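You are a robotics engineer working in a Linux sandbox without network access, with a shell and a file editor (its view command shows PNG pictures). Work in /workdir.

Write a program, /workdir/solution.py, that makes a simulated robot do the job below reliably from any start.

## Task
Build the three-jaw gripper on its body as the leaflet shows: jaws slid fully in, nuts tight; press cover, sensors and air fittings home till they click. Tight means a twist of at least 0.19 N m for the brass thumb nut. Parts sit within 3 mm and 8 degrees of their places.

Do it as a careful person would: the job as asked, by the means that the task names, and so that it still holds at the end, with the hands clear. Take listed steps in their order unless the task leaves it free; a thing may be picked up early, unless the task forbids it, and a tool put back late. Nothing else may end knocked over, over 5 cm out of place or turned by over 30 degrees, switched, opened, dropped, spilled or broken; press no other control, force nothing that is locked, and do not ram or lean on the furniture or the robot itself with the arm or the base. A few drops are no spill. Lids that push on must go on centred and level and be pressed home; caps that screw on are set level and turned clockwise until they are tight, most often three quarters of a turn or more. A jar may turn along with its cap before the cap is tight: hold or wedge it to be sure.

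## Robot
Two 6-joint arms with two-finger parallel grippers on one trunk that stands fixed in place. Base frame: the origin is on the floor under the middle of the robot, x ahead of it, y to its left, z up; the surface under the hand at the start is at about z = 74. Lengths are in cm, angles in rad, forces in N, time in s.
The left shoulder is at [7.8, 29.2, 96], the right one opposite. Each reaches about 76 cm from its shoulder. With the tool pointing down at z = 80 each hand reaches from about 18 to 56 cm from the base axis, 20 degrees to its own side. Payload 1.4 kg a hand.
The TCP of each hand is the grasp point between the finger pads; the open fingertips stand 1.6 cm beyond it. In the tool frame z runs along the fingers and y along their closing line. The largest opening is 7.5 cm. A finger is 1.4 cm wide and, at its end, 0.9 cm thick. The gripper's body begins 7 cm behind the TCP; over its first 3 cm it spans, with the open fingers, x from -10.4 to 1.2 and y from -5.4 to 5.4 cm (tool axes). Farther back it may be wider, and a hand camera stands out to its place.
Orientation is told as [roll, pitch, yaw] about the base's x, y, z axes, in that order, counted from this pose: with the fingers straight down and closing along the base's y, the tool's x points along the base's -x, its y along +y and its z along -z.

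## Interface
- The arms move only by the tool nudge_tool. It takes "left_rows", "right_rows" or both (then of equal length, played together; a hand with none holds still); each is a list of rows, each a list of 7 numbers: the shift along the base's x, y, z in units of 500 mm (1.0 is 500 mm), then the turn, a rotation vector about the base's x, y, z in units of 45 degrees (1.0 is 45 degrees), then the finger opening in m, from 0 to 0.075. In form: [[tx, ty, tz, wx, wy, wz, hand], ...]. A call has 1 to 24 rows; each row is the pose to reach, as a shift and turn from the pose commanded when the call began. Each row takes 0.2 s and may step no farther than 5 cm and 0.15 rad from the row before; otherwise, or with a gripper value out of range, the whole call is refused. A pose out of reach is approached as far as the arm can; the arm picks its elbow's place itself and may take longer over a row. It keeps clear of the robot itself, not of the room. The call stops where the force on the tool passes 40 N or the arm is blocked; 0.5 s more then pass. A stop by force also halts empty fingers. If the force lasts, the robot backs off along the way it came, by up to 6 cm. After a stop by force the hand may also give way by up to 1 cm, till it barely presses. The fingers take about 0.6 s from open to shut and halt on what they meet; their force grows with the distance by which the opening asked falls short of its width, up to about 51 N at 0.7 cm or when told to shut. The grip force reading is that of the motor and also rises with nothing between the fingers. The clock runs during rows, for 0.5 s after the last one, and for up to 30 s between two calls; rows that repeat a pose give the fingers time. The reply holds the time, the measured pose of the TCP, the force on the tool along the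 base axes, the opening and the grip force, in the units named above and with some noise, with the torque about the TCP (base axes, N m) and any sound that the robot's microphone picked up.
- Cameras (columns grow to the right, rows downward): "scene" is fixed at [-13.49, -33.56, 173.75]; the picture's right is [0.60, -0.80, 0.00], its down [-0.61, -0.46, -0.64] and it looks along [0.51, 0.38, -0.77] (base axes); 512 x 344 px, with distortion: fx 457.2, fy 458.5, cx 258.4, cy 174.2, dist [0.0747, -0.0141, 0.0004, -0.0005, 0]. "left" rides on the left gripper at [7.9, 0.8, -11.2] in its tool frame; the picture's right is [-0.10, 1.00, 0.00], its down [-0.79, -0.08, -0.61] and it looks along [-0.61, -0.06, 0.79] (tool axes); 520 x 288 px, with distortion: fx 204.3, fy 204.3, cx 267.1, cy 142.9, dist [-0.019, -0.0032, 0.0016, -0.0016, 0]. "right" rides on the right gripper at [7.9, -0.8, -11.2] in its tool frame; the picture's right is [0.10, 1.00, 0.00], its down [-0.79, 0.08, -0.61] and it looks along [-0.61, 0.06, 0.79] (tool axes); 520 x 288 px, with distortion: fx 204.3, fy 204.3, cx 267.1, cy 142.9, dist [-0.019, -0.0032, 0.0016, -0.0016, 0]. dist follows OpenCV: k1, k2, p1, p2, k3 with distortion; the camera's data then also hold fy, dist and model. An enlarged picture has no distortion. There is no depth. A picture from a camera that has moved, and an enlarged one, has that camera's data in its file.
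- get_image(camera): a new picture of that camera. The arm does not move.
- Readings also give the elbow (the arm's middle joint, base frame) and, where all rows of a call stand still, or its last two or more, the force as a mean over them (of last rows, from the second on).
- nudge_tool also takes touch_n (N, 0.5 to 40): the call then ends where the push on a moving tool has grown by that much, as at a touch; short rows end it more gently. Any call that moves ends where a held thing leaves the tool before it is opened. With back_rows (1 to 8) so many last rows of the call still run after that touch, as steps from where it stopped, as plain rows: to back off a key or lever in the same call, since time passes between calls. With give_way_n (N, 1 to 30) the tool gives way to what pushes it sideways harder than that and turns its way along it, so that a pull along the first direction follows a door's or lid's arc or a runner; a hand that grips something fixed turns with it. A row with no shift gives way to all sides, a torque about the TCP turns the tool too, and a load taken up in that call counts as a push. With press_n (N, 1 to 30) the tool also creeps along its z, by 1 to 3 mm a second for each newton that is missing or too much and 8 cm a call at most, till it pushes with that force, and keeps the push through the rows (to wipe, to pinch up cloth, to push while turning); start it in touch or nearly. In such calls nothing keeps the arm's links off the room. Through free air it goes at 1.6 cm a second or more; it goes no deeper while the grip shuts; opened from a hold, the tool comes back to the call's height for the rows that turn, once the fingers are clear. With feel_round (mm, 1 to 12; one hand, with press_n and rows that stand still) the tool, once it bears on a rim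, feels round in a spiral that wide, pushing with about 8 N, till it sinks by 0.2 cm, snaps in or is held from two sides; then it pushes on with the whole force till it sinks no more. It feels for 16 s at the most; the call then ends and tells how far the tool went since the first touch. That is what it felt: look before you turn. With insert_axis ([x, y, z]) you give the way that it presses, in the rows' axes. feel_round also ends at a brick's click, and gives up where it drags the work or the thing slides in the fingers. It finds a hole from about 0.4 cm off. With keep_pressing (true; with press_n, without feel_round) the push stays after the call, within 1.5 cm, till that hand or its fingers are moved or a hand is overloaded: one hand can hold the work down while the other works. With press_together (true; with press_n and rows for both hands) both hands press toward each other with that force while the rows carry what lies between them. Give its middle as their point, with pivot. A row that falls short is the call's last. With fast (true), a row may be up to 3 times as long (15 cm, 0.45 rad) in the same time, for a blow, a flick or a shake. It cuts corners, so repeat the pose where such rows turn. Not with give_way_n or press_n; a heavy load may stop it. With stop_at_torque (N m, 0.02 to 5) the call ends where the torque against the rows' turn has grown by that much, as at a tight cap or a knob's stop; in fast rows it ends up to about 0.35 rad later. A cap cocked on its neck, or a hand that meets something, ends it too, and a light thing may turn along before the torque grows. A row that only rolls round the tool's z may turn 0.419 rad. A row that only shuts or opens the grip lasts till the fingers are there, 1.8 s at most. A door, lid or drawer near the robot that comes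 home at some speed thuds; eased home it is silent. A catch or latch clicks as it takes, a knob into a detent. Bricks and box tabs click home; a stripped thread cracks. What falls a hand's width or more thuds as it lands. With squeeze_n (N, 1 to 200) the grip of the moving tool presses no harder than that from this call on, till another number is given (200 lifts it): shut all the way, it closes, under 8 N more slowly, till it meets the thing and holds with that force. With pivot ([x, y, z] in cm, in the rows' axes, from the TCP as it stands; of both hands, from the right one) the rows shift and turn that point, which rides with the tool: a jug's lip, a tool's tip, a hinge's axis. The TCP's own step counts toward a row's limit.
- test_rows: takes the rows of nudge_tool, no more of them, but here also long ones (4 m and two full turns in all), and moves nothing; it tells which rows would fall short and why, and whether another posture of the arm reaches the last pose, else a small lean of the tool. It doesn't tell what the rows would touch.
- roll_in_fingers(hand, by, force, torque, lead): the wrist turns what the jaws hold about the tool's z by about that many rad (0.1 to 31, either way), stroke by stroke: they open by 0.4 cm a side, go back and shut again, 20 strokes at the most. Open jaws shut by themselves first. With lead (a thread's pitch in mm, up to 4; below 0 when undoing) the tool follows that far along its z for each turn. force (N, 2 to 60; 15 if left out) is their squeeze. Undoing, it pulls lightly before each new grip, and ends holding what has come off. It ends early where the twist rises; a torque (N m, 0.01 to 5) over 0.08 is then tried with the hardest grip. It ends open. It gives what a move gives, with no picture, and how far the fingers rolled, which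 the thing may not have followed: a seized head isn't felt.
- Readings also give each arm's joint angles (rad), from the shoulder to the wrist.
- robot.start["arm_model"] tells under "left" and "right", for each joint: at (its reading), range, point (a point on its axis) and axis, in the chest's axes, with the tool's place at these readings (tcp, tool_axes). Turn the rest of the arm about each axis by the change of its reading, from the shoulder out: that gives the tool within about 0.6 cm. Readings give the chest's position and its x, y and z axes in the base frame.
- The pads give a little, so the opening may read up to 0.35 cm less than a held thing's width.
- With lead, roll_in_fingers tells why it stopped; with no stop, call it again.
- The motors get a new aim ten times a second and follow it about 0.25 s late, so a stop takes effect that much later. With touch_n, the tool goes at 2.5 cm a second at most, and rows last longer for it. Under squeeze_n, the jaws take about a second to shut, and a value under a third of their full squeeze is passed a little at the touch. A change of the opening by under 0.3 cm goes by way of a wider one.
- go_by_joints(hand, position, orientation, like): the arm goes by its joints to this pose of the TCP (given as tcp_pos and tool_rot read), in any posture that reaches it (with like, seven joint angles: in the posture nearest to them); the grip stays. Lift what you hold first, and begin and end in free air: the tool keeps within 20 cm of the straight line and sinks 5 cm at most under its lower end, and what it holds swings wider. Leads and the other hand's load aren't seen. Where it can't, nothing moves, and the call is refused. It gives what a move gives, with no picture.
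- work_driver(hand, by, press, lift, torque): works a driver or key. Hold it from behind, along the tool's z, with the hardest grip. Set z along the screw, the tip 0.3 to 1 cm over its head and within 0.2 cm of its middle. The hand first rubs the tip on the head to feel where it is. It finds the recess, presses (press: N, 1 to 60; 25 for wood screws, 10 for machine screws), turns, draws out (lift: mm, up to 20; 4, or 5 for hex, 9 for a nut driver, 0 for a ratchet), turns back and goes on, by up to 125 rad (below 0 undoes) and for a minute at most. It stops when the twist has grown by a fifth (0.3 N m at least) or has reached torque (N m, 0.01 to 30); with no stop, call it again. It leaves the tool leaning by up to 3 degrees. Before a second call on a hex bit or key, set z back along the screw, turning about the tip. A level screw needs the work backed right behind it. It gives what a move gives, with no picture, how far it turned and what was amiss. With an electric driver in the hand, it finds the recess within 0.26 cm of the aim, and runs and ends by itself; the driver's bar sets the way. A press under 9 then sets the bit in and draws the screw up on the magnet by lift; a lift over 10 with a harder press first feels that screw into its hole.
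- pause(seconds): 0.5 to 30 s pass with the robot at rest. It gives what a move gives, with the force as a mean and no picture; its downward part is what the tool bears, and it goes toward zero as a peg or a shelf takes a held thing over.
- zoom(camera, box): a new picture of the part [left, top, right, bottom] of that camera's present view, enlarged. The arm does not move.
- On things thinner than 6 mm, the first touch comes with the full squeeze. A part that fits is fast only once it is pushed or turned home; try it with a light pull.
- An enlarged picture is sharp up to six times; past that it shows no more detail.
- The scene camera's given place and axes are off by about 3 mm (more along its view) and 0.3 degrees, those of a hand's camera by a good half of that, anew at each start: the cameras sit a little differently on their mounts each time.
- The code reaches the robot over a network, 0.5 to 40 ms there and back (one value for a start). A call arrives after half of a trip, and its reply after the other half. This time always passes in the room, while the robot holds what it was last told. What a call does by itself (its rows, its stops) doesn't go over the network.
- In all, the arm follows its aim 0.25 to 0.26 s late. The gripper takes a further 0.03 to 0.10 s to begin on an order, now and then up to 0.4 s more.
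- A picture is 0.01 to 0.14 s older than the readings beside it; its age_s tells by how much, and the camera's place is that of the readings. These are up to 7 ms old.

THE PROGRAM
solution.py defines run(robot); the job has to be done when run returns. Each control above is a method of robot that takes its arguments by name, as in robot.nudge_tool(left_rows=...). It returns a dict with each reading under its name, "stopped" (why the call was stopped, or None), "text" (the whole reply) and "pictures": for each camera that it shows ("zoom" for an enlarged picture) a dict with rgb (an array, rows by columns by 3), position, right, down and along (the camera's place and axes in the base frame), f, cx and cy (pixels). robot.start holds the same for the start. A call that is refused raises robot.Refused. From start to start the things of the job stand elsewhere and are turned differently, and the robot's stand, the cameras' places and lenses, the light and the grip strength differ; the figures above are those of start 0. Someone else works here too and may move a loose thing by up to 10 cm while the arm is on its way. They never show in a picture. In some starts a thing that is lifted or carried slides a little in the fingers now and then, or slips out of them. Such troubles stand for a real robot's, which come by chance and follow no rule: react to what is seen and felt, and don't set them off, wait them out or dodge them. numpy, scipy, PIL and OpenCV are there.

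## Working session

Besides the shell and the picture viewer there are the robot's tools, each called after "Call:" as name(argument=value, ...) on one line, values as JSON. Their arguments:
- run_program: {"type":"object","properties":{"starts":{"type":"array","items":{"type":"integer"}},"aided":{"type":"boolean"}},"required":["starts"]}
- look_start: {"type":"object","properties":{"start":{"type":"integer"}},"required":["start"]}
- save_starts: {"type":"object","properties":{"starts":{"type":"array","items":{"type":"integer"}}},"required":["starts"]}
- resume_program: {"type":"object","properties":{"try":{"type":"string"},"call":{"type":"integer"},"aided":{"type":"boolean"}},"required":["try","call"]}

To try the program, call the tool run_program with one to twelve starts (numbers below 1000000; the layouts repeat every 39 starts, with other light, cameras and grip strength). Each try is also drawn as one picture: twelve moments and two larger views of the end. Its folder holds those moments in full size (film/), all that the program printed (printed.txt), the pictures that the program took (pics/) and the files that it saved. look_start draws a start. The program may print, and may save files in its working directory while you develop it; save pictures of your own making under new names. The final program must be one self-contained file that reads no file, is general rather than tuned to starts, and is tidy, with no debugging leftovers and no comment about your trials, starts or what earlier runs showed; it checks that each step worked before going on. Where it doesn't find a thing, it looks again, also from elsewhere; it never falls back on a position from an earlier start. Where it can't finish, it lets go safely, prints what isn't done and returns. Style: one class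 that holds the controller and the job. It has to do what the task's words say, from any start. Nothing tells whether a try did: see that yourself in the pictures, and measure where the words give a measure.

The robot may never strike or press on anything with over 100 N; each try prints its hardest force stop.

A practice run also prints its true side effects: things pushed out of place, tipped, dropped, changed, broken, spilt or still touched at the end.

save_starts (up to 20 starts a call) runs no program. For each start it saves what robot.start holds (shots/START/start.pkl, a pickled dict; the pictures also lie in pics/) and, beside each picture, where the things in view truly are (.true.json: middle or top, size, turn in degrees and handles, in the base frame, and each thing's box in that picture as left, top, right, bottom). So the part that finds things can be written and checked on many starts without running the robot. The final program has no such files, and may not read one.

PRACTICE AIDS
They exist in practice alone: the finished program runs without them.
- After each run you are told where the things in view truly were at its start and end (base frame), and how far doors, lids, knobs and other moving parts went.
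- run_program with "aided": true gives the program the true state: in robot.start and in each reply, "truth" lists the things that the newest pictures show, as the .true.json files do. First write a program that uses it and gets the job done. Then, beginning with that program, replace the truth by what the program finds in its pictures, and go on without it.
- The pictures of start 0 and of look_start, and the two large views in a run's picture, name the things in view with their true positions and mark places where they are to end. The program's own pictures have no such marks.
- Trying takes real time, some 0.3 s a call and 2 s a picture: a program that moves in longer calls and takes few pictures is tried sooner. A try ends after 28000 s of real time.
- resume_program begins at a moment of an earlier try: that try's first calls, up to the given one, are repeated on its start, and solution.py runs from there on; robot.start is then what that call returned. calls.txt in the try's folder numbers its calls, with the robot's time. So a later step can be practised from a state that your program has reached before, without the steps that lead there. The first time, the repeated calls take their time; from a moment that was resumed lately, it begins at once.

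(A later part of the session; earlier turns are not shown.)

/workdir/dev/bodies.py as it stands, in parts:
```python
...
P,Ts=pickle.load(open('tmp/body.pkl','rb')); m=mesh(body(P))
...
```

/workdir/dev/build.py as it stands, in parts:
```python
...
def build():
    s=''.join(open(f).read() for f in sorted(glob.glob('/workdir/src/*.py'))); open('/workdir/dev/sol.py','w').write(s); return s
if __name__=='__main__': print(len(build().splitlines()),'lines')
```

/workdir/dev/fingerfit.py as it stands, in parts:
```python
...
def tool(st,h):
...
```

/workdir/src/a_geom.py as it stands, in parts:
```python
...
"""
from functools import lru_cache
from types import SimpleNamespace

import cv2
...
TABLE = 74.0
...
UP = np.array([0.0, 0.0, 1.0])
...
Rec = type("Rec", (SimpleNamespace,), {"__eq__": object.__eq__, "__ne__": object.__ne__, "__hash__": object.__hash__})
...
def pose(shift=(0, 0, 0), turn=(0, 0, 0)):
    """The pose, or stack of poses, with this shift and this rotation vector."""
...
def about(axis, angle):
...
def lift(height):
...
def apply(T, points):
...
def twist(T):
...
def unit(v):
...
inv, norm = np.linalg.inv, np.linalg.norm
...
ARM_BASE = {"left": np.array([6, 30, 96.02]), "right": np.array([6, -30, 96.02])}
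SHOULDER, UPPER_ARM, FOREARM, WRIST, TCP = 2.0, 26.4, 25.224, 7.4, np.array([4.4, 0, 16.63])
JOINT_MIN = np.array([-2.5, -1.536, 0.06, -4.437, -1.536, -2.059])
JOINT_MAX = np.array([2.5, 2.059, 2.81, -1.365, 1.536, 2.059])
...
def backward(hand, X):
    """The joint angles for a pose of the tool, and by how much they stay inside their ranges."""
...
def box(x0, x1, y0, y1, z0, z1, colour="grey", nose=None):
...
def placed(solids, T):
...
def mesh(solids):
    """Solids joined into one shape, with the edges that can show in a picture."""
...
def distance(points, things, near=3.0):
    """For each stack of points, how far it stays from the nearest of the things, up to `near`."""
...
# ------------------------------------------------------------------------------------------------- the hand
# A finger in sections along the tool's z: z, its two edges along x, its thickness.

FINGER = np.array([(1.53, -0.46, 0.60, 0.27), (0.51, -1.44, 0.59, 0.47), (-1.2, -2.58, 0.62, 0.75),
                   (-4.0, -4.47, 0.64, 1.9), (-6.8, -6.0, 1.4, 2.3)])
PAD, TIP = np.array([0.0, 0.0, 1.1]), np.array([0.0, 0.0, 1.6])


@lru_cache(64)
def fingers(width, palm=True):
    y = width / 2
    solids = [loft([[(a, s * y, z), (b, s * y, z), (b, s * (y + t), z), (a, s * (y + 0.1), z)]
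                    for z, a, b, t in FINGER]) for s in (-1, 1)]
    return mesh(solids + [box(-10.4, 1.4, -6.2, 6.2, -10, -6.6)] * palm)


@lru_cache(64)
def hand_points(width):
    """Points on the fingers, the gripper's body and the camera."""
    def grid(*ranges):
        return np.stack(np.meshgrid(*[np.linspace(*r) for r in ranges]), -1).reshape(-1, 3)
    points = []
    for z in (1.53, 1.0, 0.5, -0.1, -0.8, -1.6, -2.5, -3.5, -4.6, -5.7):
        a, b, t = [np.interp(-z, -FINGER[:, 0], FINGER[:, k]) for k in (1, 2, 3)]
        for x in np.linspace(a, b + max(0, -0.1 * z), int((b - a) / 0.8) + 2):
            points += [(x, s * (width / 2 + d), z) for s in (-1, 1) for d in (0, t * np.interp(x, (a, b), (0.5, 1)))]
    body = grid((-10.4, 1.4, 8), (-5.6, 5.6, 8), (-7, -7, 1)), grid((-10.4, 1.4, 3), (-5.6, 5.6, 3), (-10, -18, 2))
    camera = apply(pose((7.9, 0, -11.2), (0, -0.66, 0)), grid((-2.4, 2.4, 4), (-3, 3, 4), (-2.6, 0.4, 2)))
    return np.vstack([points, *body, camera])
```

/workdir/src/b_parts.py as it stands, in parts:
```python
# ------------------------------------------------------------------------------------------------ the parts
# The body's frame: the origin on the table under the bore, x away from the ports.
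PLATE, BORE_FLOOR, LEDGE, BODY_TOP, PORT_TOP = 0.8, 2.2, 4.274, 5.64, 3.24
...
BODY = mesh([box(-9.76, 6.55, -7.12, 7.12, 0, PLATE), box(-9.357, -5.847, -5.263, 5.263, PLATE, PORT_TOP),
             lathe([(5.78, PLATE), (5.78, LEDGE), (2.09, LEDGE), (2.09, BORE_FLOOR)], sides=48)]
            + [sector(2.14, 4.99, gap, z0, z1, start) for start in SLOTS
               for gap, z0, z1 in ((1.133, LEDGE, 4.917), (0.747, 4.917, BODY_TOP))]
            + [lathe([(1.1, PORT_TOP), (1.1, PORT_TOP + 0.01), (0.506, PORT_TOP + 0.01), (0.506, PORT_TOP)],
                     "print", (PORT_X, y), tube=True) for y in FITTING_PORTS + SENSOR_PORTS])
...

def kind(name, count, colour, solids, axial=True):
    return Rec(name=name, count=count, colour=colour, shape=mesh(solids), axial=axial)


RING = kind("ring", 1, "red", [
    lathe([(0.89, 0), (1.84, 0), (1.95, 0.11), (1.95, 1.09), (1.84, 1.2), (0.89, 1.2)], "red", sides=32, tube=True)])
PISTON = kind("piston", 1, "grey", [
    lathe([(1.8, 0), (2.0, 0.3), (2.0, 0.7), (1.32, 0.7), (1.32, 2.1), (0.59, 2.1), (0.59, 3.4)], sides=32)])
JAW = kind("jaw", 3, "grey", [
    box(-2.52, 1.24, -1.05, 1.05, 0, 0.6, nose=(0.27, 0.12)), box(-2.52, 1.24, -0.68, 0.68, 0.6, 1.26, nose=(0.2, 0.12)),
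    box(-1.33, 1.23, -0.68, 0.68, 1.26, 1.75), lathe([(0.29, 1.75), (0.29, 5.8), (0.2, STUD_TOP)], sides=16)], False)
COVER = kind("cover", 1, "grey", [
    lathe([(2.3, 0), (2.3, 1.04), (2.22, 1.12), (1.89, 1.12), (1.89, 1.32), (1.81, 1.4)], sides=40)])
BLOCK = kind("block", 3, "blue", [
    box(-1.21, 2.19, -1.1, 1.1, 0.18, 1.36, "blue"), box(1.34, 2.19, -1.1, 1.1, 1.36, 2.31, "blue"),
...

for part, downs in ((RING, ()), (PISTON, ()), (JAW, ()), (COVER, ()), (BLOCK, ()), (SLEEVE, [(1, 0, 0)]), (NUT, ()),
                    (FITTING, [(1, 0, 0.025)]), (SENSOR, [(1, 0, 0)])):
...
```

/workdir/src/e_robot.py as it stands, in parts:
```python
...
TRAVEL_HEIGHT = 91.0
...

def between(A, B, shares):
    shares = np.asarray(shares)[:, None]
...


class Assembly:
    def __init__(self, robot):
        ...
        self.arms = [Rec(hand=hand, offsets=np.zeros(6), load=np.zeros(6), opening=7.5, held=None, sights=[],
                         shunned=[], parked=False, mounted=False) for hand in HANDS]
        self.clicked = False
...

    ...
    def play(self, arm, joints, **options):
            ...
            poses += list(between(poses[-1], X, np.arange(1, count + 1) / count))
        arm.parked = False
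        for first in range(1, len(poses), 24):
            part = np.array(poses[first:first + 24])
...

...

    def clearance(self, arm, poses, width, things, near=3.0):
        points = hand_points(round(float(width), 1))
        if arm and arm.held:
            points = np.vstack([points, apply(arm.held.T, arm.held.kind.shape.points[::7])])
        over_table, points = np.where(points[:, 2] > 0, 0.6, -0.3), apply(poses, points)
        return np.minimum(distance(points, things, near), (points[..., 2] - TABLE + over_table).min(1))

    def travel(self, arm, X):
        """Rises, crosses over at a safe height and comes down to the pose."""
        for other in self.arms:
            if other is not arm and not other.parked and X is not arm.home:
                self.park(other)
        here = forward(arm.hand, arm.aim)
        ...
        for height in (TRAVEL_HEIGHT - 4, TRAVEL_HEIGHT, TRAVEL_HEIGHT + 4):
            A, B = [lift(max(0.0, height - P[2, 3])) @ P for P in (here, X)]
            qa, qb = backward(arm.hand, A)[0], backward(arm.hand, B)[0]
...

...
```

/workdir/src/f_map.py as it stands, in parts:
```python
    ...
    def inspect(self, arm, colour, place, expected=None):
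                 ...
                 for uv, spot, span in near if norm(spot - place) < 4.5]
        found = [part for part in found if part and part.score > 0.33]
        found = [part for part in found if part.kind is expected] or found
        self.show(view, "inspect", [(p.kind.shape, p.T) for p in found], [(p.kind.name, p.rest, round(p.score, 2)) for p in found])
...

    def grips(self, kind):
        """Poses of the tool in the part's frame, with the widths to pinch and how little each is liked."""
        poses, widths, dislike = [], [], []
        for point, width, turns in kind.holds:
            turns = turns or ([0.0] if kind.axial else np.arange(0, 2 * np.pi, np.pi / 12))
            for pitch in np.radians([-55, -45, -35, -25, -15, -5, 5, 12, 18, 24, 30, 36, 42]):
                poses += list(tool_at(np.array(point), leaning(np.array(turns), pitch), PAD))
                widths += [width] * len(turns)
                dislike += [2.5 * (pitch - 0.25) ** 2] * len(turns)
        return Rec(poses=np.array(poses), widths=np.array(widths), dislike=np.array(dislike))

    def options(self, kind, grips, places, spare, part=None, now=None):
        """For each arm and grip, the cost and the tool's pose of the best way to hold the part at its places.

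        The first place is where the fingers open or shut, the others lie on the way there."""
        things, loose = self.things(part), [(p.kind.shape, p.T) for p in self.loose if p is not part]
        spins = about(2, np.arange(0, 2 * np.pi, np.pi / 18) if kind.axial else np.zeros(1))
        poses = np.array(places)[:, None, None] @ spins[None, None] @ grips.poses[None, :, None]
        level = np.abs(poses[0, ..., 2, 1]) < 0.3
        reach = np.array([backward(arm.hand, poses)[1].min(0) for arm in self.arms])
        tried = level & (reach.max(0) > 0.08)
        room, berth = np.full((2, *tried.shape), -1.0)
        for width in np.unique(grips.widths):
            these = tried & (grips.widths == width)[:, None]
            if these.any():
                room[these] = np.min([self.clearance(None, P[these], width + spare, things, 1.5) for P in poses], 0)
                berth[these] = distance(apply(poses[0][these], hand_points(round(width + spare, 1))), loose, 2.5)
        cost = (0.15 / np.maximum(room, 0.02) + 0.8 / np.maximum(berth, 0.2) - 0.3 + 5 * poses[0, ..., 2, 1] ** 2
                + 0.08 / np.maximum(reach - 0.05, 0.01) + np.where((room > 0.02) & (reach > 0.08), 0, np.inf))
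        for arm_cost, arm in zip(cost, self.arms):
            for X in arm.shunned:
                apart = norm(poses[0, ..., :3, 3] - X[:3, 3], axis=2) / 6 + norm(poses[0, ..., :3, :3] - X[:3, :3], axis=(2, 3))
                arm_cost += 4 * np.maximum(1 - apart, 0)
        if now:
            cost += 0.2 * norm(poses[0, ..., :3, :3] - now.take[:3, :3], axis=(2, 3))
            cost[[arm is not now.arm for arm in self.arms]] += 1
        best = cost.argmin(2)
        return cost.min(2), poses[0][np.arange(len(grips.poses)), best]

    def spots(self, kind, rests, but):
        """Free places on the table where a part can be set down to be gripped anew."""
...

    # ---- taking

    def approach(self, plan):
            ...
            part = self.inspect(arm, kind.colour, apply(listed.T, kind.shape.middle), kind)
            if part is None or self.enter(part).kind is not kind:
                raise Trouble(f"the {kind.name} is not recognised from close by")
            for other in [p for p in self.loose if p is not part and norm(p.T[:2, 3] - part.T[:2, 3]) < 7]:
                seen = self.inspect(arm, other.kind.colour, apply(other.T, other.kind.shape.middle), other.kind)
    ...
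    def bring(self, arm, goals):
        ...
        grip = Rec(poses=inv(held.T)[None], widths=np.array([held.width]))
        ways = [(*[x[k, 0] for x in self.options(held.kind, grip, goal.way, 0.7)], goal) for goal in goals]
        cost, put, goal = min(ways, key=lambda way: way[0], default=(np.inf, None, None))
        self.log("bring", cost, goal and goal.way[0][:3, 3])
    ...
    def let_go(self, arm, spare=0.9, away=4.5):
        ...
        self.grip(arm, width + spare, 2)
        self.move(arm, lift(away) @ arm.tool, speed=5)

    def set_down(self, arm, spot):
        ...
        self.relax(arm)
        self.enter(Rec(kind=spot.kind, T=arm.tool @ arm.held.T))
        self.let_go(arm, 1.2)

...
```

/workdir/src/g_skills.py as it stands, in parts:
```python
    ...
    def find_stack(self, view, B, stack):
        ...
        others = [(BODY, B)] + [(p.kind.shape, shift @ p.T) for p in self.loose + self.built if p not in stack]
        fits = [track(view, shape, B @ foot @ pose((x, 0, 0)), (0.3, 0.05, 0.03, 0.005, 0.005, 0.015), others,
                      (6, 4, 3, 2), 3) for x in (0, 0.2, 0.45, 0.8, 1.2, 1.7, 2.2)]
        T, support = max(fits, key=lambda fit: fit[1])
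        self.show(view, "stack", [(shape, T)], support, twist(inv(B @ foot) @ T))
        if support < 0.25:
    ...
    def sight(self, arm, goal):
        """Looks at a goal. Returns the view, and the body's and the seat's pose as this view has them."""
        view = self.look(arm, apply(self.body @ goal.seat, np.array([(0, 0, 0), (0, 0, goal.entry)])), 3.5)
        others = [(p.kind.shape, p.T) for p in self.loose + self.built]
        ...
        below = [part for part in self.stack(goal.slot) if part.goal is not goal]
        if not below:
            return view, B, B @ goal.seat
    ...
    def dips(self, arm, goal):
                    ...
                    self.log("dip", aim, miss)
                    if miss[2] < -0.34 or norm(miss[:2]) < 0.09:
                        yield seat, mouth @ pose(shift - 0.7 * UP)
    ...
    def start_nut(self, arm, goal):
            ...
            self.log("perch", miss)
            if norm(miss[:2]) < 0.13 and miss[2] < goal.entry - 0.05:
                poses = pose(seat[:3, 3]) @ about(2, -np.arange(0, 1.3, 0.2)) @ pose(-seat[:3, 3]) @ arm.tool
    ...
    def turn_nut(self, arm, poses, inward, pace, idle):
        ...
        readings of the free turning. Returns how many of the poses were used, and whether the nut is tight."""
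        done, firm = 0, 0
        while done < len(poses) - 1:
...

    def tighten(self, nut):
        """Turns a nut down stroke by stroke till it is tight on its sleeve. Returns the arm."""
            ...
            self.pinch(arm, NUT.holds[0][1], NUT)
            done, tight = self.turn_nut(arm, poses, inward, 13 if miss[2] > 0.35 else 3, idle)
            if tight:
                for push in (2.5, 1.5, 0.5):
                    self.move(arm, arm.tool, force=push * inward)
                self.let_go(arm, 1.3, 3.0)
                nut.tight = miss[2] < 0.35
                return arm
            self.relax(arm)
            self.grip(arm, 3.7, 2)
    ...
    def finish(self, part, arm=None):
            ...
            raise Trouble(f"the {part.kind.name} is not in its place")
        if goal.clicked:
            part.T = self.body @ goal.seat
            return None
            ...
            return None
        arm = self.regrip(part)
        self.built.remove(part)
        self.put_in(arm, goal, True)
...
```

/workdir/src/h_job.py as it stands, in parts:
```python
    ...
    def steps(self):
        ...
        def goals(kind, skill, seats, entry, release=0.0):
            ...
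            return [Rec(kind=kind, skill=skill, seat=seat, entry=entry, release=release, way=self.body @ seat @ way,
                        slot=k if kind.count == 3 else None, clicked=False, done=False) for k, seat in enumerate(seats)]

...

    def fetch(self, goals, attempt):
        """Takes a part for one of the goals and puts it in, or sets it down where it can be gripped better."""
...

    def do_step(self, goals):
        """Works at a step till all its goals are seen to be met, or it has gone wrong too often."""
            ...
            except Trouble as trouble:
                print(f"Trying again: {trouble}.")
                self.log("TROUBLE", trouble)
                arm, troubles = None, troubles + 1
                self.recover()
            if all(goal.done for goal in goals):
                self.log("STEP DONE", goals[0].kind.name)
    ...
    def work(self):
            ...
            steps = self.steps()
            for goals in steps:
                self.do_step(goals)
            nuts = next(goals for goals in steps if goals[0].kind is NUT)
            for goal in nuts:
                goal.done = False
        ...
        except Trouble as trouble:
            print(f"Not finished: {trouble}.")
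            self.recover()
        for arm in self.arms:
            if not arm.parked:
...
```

```bash
cd /workdir; cp -r src tmp/src_030; cat > tmp/p1.py <<'E'
import re
def sub(f,a,b,n=1):
    s=open(f).read(); assert s.count(a)>=1,(f,a[:60]); assert n==0 or s.count(a)==n,(f,a[:60],s.count(a)); open(f,'w').write(s.replace(a,b))
def cut(f,a,b,new):
    s=open(f).read(); i=s.index(a); j=s.index(b,i) if b else len(s); open(f,'w').write(s[:i]+new+s[j:])
A,B,C,D,E,F,G,H=['/workdir/src/'+x for x in 'a_geom.py b_parts.py c_vision.py d_detect.py e_robot.py f_map.py g_skills.py h_job.py'.split()]
E
cat > tmp/p2.py <<'E'
from p1 import *
sub(A,"JOINT_MIN = np.array([-2.5, -1.536, 0.06,","JOINT_MIN = np.array([-2.5, -1.536, 0.12,")
sub(A,'''# A finger in sections along the tool's z: z, its two edges along x, its thickness.
''','''# A finger looks like FINGER (sections along the tool's z: z, its two edges along x, its thickness) and touches
# things like STAIRS (boxes that reach back from z: z, the far edge along x, the thickness).
''')
sub(A,'''PAD, TIP = np.array([0.0, 0.0, 1.1]), np.array([0.0, 0.0, 1.6])
''','''STAIRS = ((1.6, -0.85, 0.75), (0.3, -3.5, 0.9), (-1.5, -5.1, 1.6), (-3.5, -8.5, 2.4), (-4.95, -10.4, 2.4))
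PAD, TIP, CAMERA = np.array([(0.0, 0.0, 1.1), (0.0, 0.0, 1.6), (7.9, 0.0, -11.2)])
''')
cut(A,'@lru_cache(64)\ndef hand_points','# ------------------------------------------------------------------------------------------------ the parts' if 0 else None,'''@lru_cache(64)
def hand_shape(width):
    boxes = [box(back, 0.7, *sorted((side * width / 2, side * (width / 2 + thick))), -7, z)
             for z, back, thick in STAIRS for side in (-1, 1)]
    return mesh(boxes + [box(-10.4, 1.4, -5.6, 5.6, -10, -6.5)])


@lru_cache(64)
def hand_points(width):
    """Points on the fingers, the gripper's body and the camera."""
    def grid(*ranges):
        return np.stack(np.meshgrid(*[np.linspace(*r) for r in ranges]), -1).reshape(-1, 3)
    finger = np.vstack([grid((back, 0.7, int(min((0.7 - back) / 0.9 + 2, 8))),
                             (width / 2, width / 2 + thick, 2 + (thick > 1)), (z, z - 0.8, 1 + (z > 0)))
                        for z, back, thick in STAIRS])
    body = grid((-10.4, 1.4, 7), (-5.6, 5.6, 7), (-6.6, -6.6, 1)), grid((-10.4, 1.4, 3), (-5.6, 5.6, 3), (-10, -18, 2))
    camera = apply(pose(CAMERA, (0, -0.66, 0)), grid((-2.4, 2.4, 4), (-3, 3, 4), (-2.6, 0.4, 2)))
    return np.vstack([finger, finger * (1, -1, 1), *body, camera])


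''')
cut(B,'def kind(name','RING = kind','''def kind(name, count, colour, solids, axial=True):
    return Rec(name=name, count=count, colour=colour, shape=mesh(solids), axial=axial)


''')
cut(B,'for part, downs in',None,'''RING.rests = resting(RING, -UP, (1, 0, 0))
PISTON.rests = resting(PISTON, -UP, (0.9, 0, 0.44))
JAW.rests = resting(JAW, -UP, (0, 1, 0.14), (0, -1, 0.14), (1, 0, 0), (-0.9, 0, 0.44))
COVER.rests = resting(COVER, -UP, (1, 0, 0), UP)
BLOCK.rests = resting(BLOCK, -UP, (1, 0, 0), (-1, 0, 0), (0, 1, 0), (0, -1, 0), (-0.35, 0, 0.94))
SLEEVE.rests = resting(SLEEVE, -UP, (1, 0, 0))
NUT.rests = resting(NUT, -UP, (1, 0, 0), UP, (0.58, 0, -0.81))
FITTING.rests = resting(FITTING, -UP, (1, 0, 0.025))
SENSOR.rests = resting(SENSOR, -UP, (1, 0, 0))

# Where a part may be pinched: the pads' point on it, its width there, the turns about its axis (None: any) and the
# fingers' pitches in degrees. The steep ones serve to stand up a part that has fallen over.
USUAL = (-45, -38, -32, -25, -15, -5, 5, 12, 18, 24, 30, 36, 42, 48, 53, 58, 63)
STEEP, FROM_BELOW = (-70, -63, -55, -46, -38), (-135, -128, -120, -110)
RING.holds = [((0, 0, 1.15), 3.9, None, USUAL)]
PISTON.holds = [((0, 0, 2.95), 1.18, None, USUAL), ((0, 0, 1.75), 2.64, None, STEEP)]
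JAW.holds = [((0, 0, 2.75), 0.6, None, USUAL), ((0, 0, 4.0), 0.6, None, STEEP + (58, 63))]
COVER.holds = [((0, 0, 0.95), 4.6, None, USUAL), ((0, 0, 0.3), 4.6, None, FROM_BELOW)]
BLOCK.holds = [((0.2, 0, 1.05), 2.2, (0, np.pi), USUAL), ((0.49, 0, 1.05), 3.4, (np.pi / 2, -np.pi / 2), USUAL),
               ((0.5, 0, 0.6), 2.2, (0, np.pi), FROM_BELOW)]
SLEEVE.holds = [((0, 0, 1.6), 2.0, None, USUAL)]
NUT.holds = [((0, 0, 1.05), 2.4, None, USUAL), ((0, 0, 0.7), 2.4, None, FROM_BELOW)]
FITTING.holds = [((0, 0, 3.2), 1.5, None, USUAL)]
SENSOR.holds = [((0, 0, 3.9), 1.38, None, USUAL)]


''')
# ---- robot
sub(E,'''def between(A, B, shares):''','''def raised(hand, X, height):
    """The pose lifted, and drawn in so that the arm is not stretched straight, where its force reading runs wild."""
    poses = pose(height * UP + np.arange(0, 12, 0.5)[:, None] * unit((ARM_BASE[hand] - X[:3, 3]) * (1, 1, 0))) @ X
    return poses[np.argmax(backward(hand, poses)[0][:, 2] > 0.5)]


def between(A, B, shares):''')
sub(E,"A, B = [lift(max(0.0, height - P[2, 3])) @ P for P in (here, X)]","A, B = [raised(arm.hand, P, max(0.0, height - P[2, 3])) for P in (here, X)]")
cut(E,'    def clearance(','    def travel(','''    def clearance(self, arm, poses, width, things, near=3.0):
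        """How far the hand at each pose, with what the arm holds, stays from the things and the table."""
        width = round(float(width), 1)
        points = hand_points(width)
        if arm and arm.held:
            points = np.vstack([points, apply(arm.held.T, arm.held.kind.shape.points[::7])])
        over_table, points = np.where(points[:, 2] > 0.7, 0.6, -0.1), apply(poses, points)
        tops = [apply(T, UP * shape.points[:, 2].max()) for shape, T in things if shape.radius < 5]
        poked = distance(apply(inv(poses), np.reshape(tops, (-1, 3))), [(hand_shape(width), np.eye(4))], near + 0.3)
        return np.min([distance(points, things, near), poked - 0.3, (points[..., 2] - TABLE + over_table).min(1)], 0)

''')
# ---- planning
cut(F,'    def grips(self, kind):','    # ---- taking','''    def grips(self, kind):
        """Poses of the tool in the part's frame, with the widths to pinch and how little each is liked."""
        poses, widths, dislike = [], [], []
        for point, width, turns, pitches in kind.holds:
            turns = turns or ([0.0] if kind.axial else np.arange(0, 2 * np.pi, np.pi / 12))
            for pitch in np.radians(pitches):
                these = tool_at(np.array(point), leaning(np.array(turns), pitch), PAD)
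                these = these[distance(apply(these, hand_points(width + 0.4)), [(kind.shape, np.eye(4))]) > -0.12]
                poses += list(these)
                widths += [width] * len(these)
                dislike += [min(2.5 * (pitch - 0.25) ** 2, 2.5 + 0.2 * abs(pitch))] * len(these)
        return Rec(poses=np.array(poses), widths=np.array(widths), dislike=np.array(dislike))

    def options(self, kind, grips, places, spare, part=None, now=None, slack=0.0):
        """For each arm and grip, the cost and the tool's pose of the best way to hold the part at its places.

        The first place is where the fingers open or shut, the others lie on the way there. It costs to come near
        other things or the end of the arm's reach, and to have something between the camera and the part."""
        things, loose = self.things(part), [(p.kind.shape, p.T) for p in self.loose if p is not part]
        spins = about(2, np.arange(0, 2 * np.pi, np.pi / 18) if kind.axial else np.zeros(1))
        poses = np.array(places)[:, None, None] @ spins[None, None] @ grips.poses[None, :, None]
        level = np.abs(poses[0, ..., 2, 1]) < 0.3
        reach = np.array([backward(arm.hand, poses)[1].min(0) for arm in self.arms]) + slack / 5
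        tried = level & (reach.max(0) > 0.08) & (apply(poses[0], CAMERA)[..., 2] > TABLE + 1.5)
        room, berth, sight = np.full((3, *tried.shape), -1.0)
        for width in np.unique(grips.widths):
            these = tried & (grips.widths == width)[:, None]
            if these.any():
                room[these] = slack + np.min([self.clearance(None, P[these], width + spare, things, 1.5) for P in poses], 0)
                berth[these] = distance(apply(poses[0][these], hand_points(round(width + spare, 1))), loose, 2.5)
                pad, eye = apply(poses[0][these], PAD)[:, None], apply(poses[0][these], CAMERA)[:, None]
                rays = [pad + np.linspace(0.14, 0.8, 10)[:, None] * (eye + up * UP - pad) for up in (0, 5)]
                sight[these] = distance(np.hstack(rays), things, 1.0)
        cost = (0.15 / np.maximum(room, 0.02) + 0.8 / np.maximum(berth, 0.2) - 0.3 + 5 * poses[0, ..., 2, 1] ** 2
                + 2 * np.clip(0.6 - sight, 0, 1) + 0.08 / np.maximum(reach - 0.05, 0.01)
                + np.where((room > 0.02) & (reach > 0.08), 0, np.inf))
        for arm_cost, arm in zip(cost, self.arms):
            for X in arm.shunned:
                apart = norm(poses[0, ..., :3, 3] - X[:3, 3], axis=2) / 6 + norm(poses[0, ..., :3, :3] - X[:3, :3], axis=(2, 3))
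                arm_cost += 4 * np.maximum(1 - apart, 0)
        if now:
            cost += 0.2 * norm(poses[0, ..., :3, :3] - now.take[:3, :3], axis=(2, 3))
            cost[[arm is not now.arm for arm in self.arms]] += 1
        best = cost.argmin(2)
        return cost.min(2), poses[0][np.arange(len(grips.poses)), best]

    def spots(self, kind, rests, but=None, falls=((0.0, 0.0),)):
        """Free places on the table where a part can be set down in these rests, to be gripped anew.

        Where the hand cannot get low enough, the part is let go from a height and at a tilt out of falls."""
        x, y = np.mgrid[24:58:2.0, -30:31:2.0].reshape(2, -1)
        places = np.c_[x, y, 0 * x + TABLE + 1]
        merit = np.minimum(distance(places[:, None], self.things(but), 9.0), 0.7 * (x - 17))
        far = np.array([norm(places[:, :2] - base[:2], axis=1) for base in ARM_BASE.values()])
        both = merit - 0.4 * np.maximum(far.max(0) - 46, 0)
        chosen = {both.argmax(), np.where(norm(places - places[both.argmax()], axis=1) > 8, both, -99).argmax()}
        chosen |= {(merit - 0.2 * np.abs(reach - 40)).argmax() for reach in far}
        spots = []
        for place, rest, (height, tilt) in product([places[k] for k in chosen if merit[k] > 4], rests, falls):
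            for yaw in [0] if kind.axial and abs(rest[2, 2]) > 0.99 and not tilt else np.arange(8) * np.pi / 4:
                T = about(2, yaw) @ rest
                T = pose((*(place - apply(T, kind.shape.middle))[:2], TABLE)) @ T
                spots.append(Rec(kind=kind, seat=None, T=T, way=rise(lift(height) @ T @ about(1, -tilt)),
                                 price=2 * height + 4 * tilt + (rest[2, 2] < 0.99)))
        return spots

    def plan(self, parts, goals, now=None):
        """The first leg of the cheapest way to bring one of the parts to one of the goals, or None.

        If one grip won't do, the way leads over free spots. With `now`, the plan under way, its pose is preferred."""
        kind, but = parts[0].kind, parts[0]
        grips = self.grips(kind)
        takes = [self.options(kind, grips, rise(part.T), 1.2, part, now) for part in parts]
        if not any(np.isfinite(cost).any() for cost, _ in takes):
            return None
        ends = [Rec(goal=goal, put=self.options(kind, grips, goal.way, 0.9, but if now else None), onward=goal.price)
                for goal in goals]
        for rests, falls, enough in (([], [], 4), (kind.rests[:1], [(0, 0)], 12), (kind.rests[:1], [(1, 0), (1.1, 0.42)], 14),
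                                     (kind.rests[1:3], [(0, 0), (1, 0)], 0)):
            for spot in self.spots(kind, rests, but, falls):
                put = self.options(kind, grips, spot.way, 1.2, but)
                if np.isfinite(put[0]).any():
                    take = self.options(kind, grips, rise(spot.T), 1.2, but) if spot.way[0][2, 3] != spot.T[2, 3] else put
                    ends.append(Rec(goal=spot, put=put, take=take, onward=np.inf))
            for _ in range(4):
                onward = np.min([end.put[0] + end.onward for end in ends], 0) + grips.dislike
                for end in ends[len(goals):]:
                    end.onward = (end.take[0] + onward).min() + end.goal.price + 2.5
            cost = np.array([[take[0] + end.put[0] + grips.dislike + end.onward for end in ends] for take in takes])
            if now or cost.min() < enough:
                break
        p, e, a, g = np.unravel_index(cost.argmin(), cost.shape)
        if np.isfinite(cost.min()):
            return Rec(cost=cost.min(), arm=self.arms[a], part=parts[p], goal=ends[e].goal, width=grips.widths[g],
                       take=takes[p][1][a, g], put=ends[e].put[1][a, g])
        return None

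''')
sub(A,"from functools import lru_cache\n","from functools import lru_cache\nfrom itertools import product\n")
sub(F,'''            if part is None or self.enter(part).kind is not kind:
''','''            if part is None or self.enter(part).kind is not kind:
                arm.shunned += [plan.take] * (part is None and norm(apply(listed.T, kind.shape.middle) - middle) < 2)
''')
sub(F,'''        ways = [(*[x[k, 0] for x in self.options(held.kind, grip, goal.way, 0.7)], goal) for goal in goals]
        cost, put, goal = min(ways, key=lambda way: way[0], default=(np.inf, None, None))''','''        ways = [(*[x[k, 0] for x in self.options(held.kind, grip, goal.way, 0.7, slack=0.2)], goal) for goal in goals]
        cost, put, goal = min(ways, key=lambda way: way[0] + way[2].price, default=(np.inf, None, None))''')
sub(F,'''        self.move(arm, lift(away) @ arm.tool, speed=5)
''','''        self.move(arm, lift(away / 2) @ arm.tool, raised(arm.hand, arm.tool, away), speed=5)
''')
sub(F,'''        self.enter(Rec(kind=spot.kind, T=arm.tool @ arm.held.T))
''','''        self.enter(Rec(kind=spot.kind, T=spot.T))
''')
sub(F,'''        found = [part for part in found if part and part.score > 0.33]
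''','''        alike = paint(view, [(p.kind.shape, p.T) for p in self.built], [colour])
        found = [part for part in found if part and part.score > 0.33
                 and alike[paint(view, [(part.kind.shape, part.T)], [colour]) > 0].mean() < 0.4]
''')
# ---- seeing
cut(G,'        fits = [track(view, shape, B @ foot','        self.show(view, "stack"','''        last = (inv(self.body @ foot) @ stack[0].T)[0, 3]
        T, support = B @ foot, 0.0
        for out in sorted(np.arange(0, 3.3, 0.25), key=lambda x: abs(x - last)):
            fit = track(view, shape, B @ foot @ pose((out, 0, 0)), (0.3, 0.06, 0.04, 0.005, 0.005, 0.015), others,
                        (6, 4, 3, 2), 3)
            T, support = max((T, support), fit, key=lambda f: f[1])
            if support > 0.7 and abs(out - last) > 0.25:
                break
''')
cut(G,'        view = self.look(arm, apply(self.body @ goal.seat, np.array','        if not below:','''        marks = [apply(goal.seat, (0, 0, 0)), apply(goal.seat, (0, 0, goal.entry))]
        marks += [BODY_TOP * UP] * (goal.slot is not None)
        view = self.look(arm, apply(self.body, np.array(marks)), 3.5)
        stack = self.stack(goal.slot)
        firm = [part for part in self.built if part.goal.done and part not in stack]
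        work = mesh(BODY.solids + [s for p in firm for s in placed(p.kind.shape.solids, inv(self.body) @ p.T)])
        others = [(p.kind.shape, p.T) for p in self.loose + self.built if p not in firm]
        fits = [track(view, work, T, (0.3, 0.3, 0.3, 0.01, 0.01, 0.01), others, (8, 5, 3, 2, 2), prior=self.body)
                for T in [self.body] + slide(view, work, [self.body], 40, others)]
        B, support = max(fits, key=lambda fit: fit[1] - 0.1 * norm(fit[0][:3, 3] - self.body[:3, 3]))
        self.show(view, "body", [(work, B)], support, twist(inv(self.body) @ B))
        if support < 0.38:
            raise Trouble("the body is not seen well")
        below = [part for part in stack if part.goal is not goal]
''')
sub(G,"if miss[2] < -0.34 or norm(miss[:2]) < 0.09:","if miss[2] < (-0.12 if goal.kind is NUT else -0.34) or norm(miss[:2]) < 0.09:")
sub(G,'''            if norm(miss[:2]) < 0.13 and miss[2] < goal.entry - 0.05:''','''            across = seat[:3, :2] @ miss[:2] @ arm.tool[:3, 1]
            if abs(across) < 0.14 and norm(miss[:2]) < 0.27 and miss[2] < goal.entry - 0.05:''')
cut(G,'        done, firm = 0, 0','    def tighten','''        done, twists = 0, [0.0] * 8
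        while done < len(poses) - 1:
            piece = poses[done + 1:done + 1 + pace]
            done += len(piece)
            self.move(arm, *piece, force=0.7 * inward - UP)
            reading = (arm.torque + np.cross(arm.tool[:3, 3] - apply(arm.tool, PAD), arm.force) / 100)[2]
            twists.append(reading - np.median(idle))
            self.log("twist", done, reading, twists[-1]) if twists[-1] > 0.09 else None
            if min(twists[-2:]) > 2 * TIGHT or min(twists[-3:]) > 1.45 * TIGHT or np.median(twists[-8:]) > 1.3 * TIGHT:
                return done, True
            if twists[-1] > 0.1:
                pace = 1
            else:
                idle.append(reading)
                pace = max(pace, 3)
        return done, False

''')
sub(G,'''            if tight:
                for push in (2.5, 1.5, 0.5):
                    self.move(arm, arm.tool, force=push * inward)
                self.let_go(arm, 1.3, 3.0)
                nut.tight = miss[2] < 0.35
                return arm
''','''            if tight and miss[2] < 0.4:
                for push in (2.5, 1.5, 0.5):
                    self.move(arm, arm.tool, force=push * inward)
                self.let_go(arm, 1.3, 3.0)
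                nut.tight = True
                return arm
            if tight:
                self.move(arm, *poses[done::-1])
                done = 0
''')
sub(G,"13 if miss[2] > 0.35 else 3","13 if miss[2] > 0.3 else 3")
cut(G,'        if goal.clicked:\n            part.T','        arm = self.regrip(part)\n        self.built.remove','''        if part.kind is NUT and not part.tight and norm(miss[:2]) < 0.4:
            return self.tighten(part)
        if goal.clicked or part.kind is JAW or part.tight or (
                goal.skill != self.press_in and norm(miss[:3]) < 0.3 and norm(miss[3:]) < 0.13):
            out = (inv(self.body @ goal.seat) @ self.stack(goal.slot)[0].T)[0, 3] if goal.slot is not None else 0.0
            if out > (0.18 if part.kind in (JAW, NUT) else 0.6):
                return self.slide_home(goal.slot)
            part.T = self.body @ goal.seat @ pose((max(out, 0), 0, 0))
            return None
''')
# ---- job
sub(H,"clicked=False, done=False) for k, seat in enumerate(seats)]","price=0.0, clicked=False, done=False)\n                    for k, seat in enumerate(seats)]")
cut(H,'    def fetch(','    def do_step','''    def deliver(self, parts, goals):
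        """Takes one of the parts and puts it in, or sets it down where it can be gripped better. Returns the arm."""
        kind = goals[0].kind
        plan = self.plan(parts, goals) if parts else None
        self.log("plan", kind.name, plan and (plan.cost, plan.arm.hand, plan.part.T[:3, 3], plan.goal.way[0][:3, 3]))
        if plan is None:
            self.loose = [part for part in self.loose if part not in parts]
            raise Trouble(f"no {kind.name} is found that can be gripped")
        plan = self.take(plan)
        self.measure_held(plan.arm)
        if plan.goal.seat is None:
            self.set_down(plan.arm, self.bring(plan.arm, [plan.goal]))
        else:
            self.put_in(plan.arm, self.bring(plan.arm, goals))
        return plan.arm

    def fetch(self, goals, attempt):
        kind = goals[0].kind
        if not any(part.kind is kind for part in self.loose):
            self.survey([kind], 3.0 * (-1) ** attempt * (attempt % 3))
        return self.deliver([part for part in self.loose if part.kind is kind], goals)

    def shut_in(self, part, steps):
        """Whether a loose part will be hard to grip once all that goes before it is built."""
        if norm(part.T[:2, 3] - self.body[:2, 3]) > 15:
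            return False
        built, grips = self.built, self.grips(part.kind)
        now = (self.options(part.kind, grips, rise(part.T), 1.2, part)[0] + grips.dislike).min()
        self.built = [Rec(kind=goal.kind, T=self.body @ goal.seat)
                      for goals in steps[:KINDS.index(part.kind)] for goal in goals]
        later = (self.options(part.kind, grips, rise(part.T), 1.2, part)[0] + grips.dislike).min()
        self.built = built
        self.log("shut in", part.kind.name, now, later) if later > 1.5 else None
        return later > now + 1.5

    def make_room(self, steps):
        """Moves loose parts away from the body before they are shut in."""
        for _ in range(4):
            part = next((part for part in self.loose if self.shut_in(part, steps)), None)
            try:
                if part is None:
                    return
                self.deliver([part], self.spots(part.kind, part.kind.rests[:2], part))
            except Trouble as trouble:
                self.recover(trouble)

    def recover(self, trouble):
        """Frees both hands: what they hold goes to a free spot of the table."""
        print(f"Trouble: {trouble}.")
        self.log("TROUBLE", trouble)
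        for arm, attempt in product(self.arms, range(4)):
            try:
                if self.still_held(arm):
                    kind, as_held = arm.held.kind, arm.held.T[2, :3]
                    rests = (kind.rests[:1], kind.rests, resting(kind, as_held))[min(attempt, 2)]
                    self.set_down(arm, self.bring(arm, self.spots(kind, rests, None, [(0, 0), (1, 0)])))
                    arm.free = True
                elif not arm.parked and not arm.free:
                    self.relax(arm)
                    self.let_go(arm, 0.9 * (arm.opening == 0), np.clip(TRAVEL_HEIGHT - arm.tool[2, 3], 0.5, 5.0))
                    arm.free = True
                    self.scan(arm)
            except Trouble as more:
                self.log("TROUBLE in recovery", more)

''')
sub(H,'''                print(f"Trying again: {trouble}.")
                self.log("TROUBLE", trouble)
                arm, troubles = None, troubles + 1
                self.recover()
''','''                arm, troubles = None, troubles + 1
                self.recover(trouble)
''')
sub(H,'''            for goals in steps:
                self.do_step(goals)
''','''            for goals in steps:
                self.make_room(steps)
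                self.do_step(goals)
''')
sub(H,'''            print(f"Not finished: {trouble}.")
            self.recover()
''','''            self.recover(trouble)
            print(f"Not finished: {trouble}.")
''')
sub(E,"shunned=[], parked=False, mounted=False)","shunned=[], parked=False, free=True, mounted=False)")
sub(E,"        arm.parked = False\n        for first","        arm.parked = arm.free = False\n        for first")
E
cd tmp && python3 p2.py && cd .. && python3 dev/build.py; sed -n 1,12p src/b_parts.py; sed -n 1,200p src/d_detect.py | grep -n 'rest'; cat shots/0/pics/000_scene.true.json | head -c 600; ls shots | head -50 | tr '\n' ' '; cat dev/bodies.py | head -30
```

```text
1785 lines
# ------------------------------------------------------------------------------------------------ the parts
# The body's frame: the origin on the table under the bore, x away from the ports.

PLATE, BORE_FLOOR, LEDGE, BODY_TOP, PORT_TOP = 0.8, 2.2, 4.274, 5.64, 3.24
PORT_X, FITTING_PORTS, SENSOR_PORTS = -7.99, (-1.3, 1.3), (-3.9, 3.9)
SLOTS = np.arange(3) * 2 * np.pi / 3
STUD_RADIUS, STUD_TOP = 3.84, 5.9

BODY = mesh([box(-9.76, 6.55, -7.12, 7.12, 0, PLATE), box(-9.357, -5.847, -5.263, 5.263, PLATE, PORT_TOP),
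             lathe([(5.78, PLATE), (5.78, LEDGE), (2.09, LEDGE), (2.09, BORE_FLOOR)], sides=48)]
            + [sector(2.14, 4.99, gap, z0, z1, start) for start in SLOTS
               for gap, z0, z1 in ((1.133, LEDGE, 4.917), (0.747, 4.917, BODY_TOP))]
31:def rest_guesses(kind):
32:    for number, rest in enumerate(kind.rests):
33:        level = kind.axial and abs(rest[2, 2]) > 0.99
35:            yield number, about(2, yaw) @ rest
45:        for number, T in rest_guesses(kind):
54:        rest, eye, middle = kind.rests[number], view.T[:3, 3], apply(T, kind.shape.middle)
55:        height = apply(rest, kind.shape.middle)[2]
58:        sigma = np.abs(np.r_[rest[:3, :3].T @ (1, 1, slack), rest[:3, :3].T @ (slack / 20, slack / 20, 0.3)])
63:            best = Rec(kind=kind, T=T, rest=number, score=score, sigma=sigma)
{"time_s": 0.0, "things": [{"name": "red buffer ring", "centre": [58.5, 28.4, 74.6], "size": [3.9, 3.9, 1.2], "yaw": -101.0, "tilt": 0, "foot_top_z": [74.0, 75.2], "box": [230, 136, 243, 147]}, {"name": "steel piston", "centre": [35.3, 23.2, 75.7], "size": [4.0, 4.0, 3.4], "yaw": 26.0, "tilt": 0, "foot_top_z": [74.0, 77.4], "box": [190, 192, 205, 207]}, {"name": "dark steel jaw", "centre": [33.5, 4.8, 76.9], "size": [3.8, 2.2, 5.9], "yaw": 9.0, "tilt": 0, "foot_top_z": [74.0, 79.9], "box": [241, 226, 255, 249]}, {"name": "blue stepped block", "centre": [41.1, 31.8, 75.1], "size": [3.4, 2.2, 2.0 1 10 11 12 13 14 15 16 17 18 19 2 20 21 22 23 24 25 26 27 28 29 3 30 31 32 33 34 35 36 37 38 4 5 6 7 8 9 from bodyfit import *
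P,Ts=pickle.load(open('tmp/body.pkl','rb')); m=mesh(body(P))
L=pickle.load(open('runs/009_start2/log.pkl','rb'))['pics']
print('scene pose',twist(view(L[0]).T@Ts[0]))
out={};ims=[]
for n in range(39):
    st=pickle.load(open(f'shots/{n}/start.pkl','rb')); v=view(st['pictures']['scene']); C=inv(v.T)
    maps=edge_maps(v,1); best=[]
    for yaw in np.radians(np.arange(-40,41,8)):
        s=samples(m,C@pose((45,0,74),(0,0,yaw)),v,front_tris([(m,C@pose((45,0,74),(0,0,yaw)))]),2)
        if len(s.e)<20: continue
        k=np.round(np.arctan2(s.n[:,1],s.n[:,0])/(np.pi/8)).astype(int)%8
        g=np.stack(np.meshgrid(np.arange(30,62,.3),np.arange(-18,18,.3),[74]),-1).reshape(-1,3)
        uv=np.round(pix(v.K,apply(C,g[:,None]+apply(pose(w=(0,0,yaw)),s.X)[None]))).astype(int)
        sc=maps[k[None],uv[...,1].clip(0,343),uv[...,0].clip(0,511)].mean(1); i=sc.argmax(); best.append((sc[i],g[i],yaw))
    sc,g,yaw=max(best,key=lambda b:b[0]); B=pose(g,(0,0,yaw))
    T,q,_=track(v,m,C@B,(3,2,2,2),sig=(1,1,.01,.001,.001,.1),step=2)
    t=twist(v.T@T); out[n]=t
    print(n,round(sc,2),round(q,2),t[:2].round(1),round(np.degrees(t[5])),'L %.1f R %.1f'%(np.hypot(t[0]-6,t[1]-30),np.hypot(t[0]-6,t[1]+30)))
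    # top-down view in the body frame
    X,Y=np.meshgrid(np.arange(45,-25,-.35),np.arange(35,-35,-.35),indexing='ij')
    uv=pix(v.K,apply(T,np.stack([X,Y,0*X],-1))).astype(np.float32)
    im=cv2.remap(v.rgb,uv[...,0],uv[...,1],cv2.INTER_LINEAR); cv2.putText(im,str(n),(2,14),0,.5,(255,255,0)); ims.append(im)
pickle.dump(out,open('tmp/bodies.pkl','wb')); sheet(ims,8,'tmp/m.png')
```

```bash
cd /workdir; ls; wc -l src/*.py; cat dev/build.py; cat dev/main.py; ls dev; nproc; free -g
```

```text
dev
pics
runs
shots
solution.py
src
start0
tmp
  225 src/a_geom.py
   83 src/b_parts.py
  239 src/c_vision.py
   88 src/d_detect.py
  342 src/e_robot.py
  333 src/f_map.py
  321 src/g_skills.py
  154 src/h_job.py
 1785 total
import glob
def build():
    s=''.join(open(f).read() for f in sorted(glob.glob('/workdir/src/*.py'))); open('/workdir/dev/sol.py','w').write(s); return s
if __name__=='__main__': print(len(build().splitlines()),'lines')
import sys; sys.path.insert(0,'/workdir/dev')
from harness import *
def run(robot):
    s=Dbg(robot)
    try: s.work()
    except Exception: traceback.print_exc(file=sys.stdout)
    s.close()
__pycache__
bench.py
bodies.py
bodyfit.py
bodyfit2.py
build.py
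dbg.py
drv.py
errfit.py
fingerfit.py
harness.py
jc.py
kin.py
layouts.py
lg.sh
lib.py
main.py
partfit.py
sag.py
sol.py
stiff.py
sum.py
t1.py
t2.py
t3.py
t4.py
t5.py
tdet.py
v.py
view.py
vis.py
2
               total        used        free      shared  buff/cache   available
Mem:               3           0           3           0           0           3
Swap:              0           0           0
```

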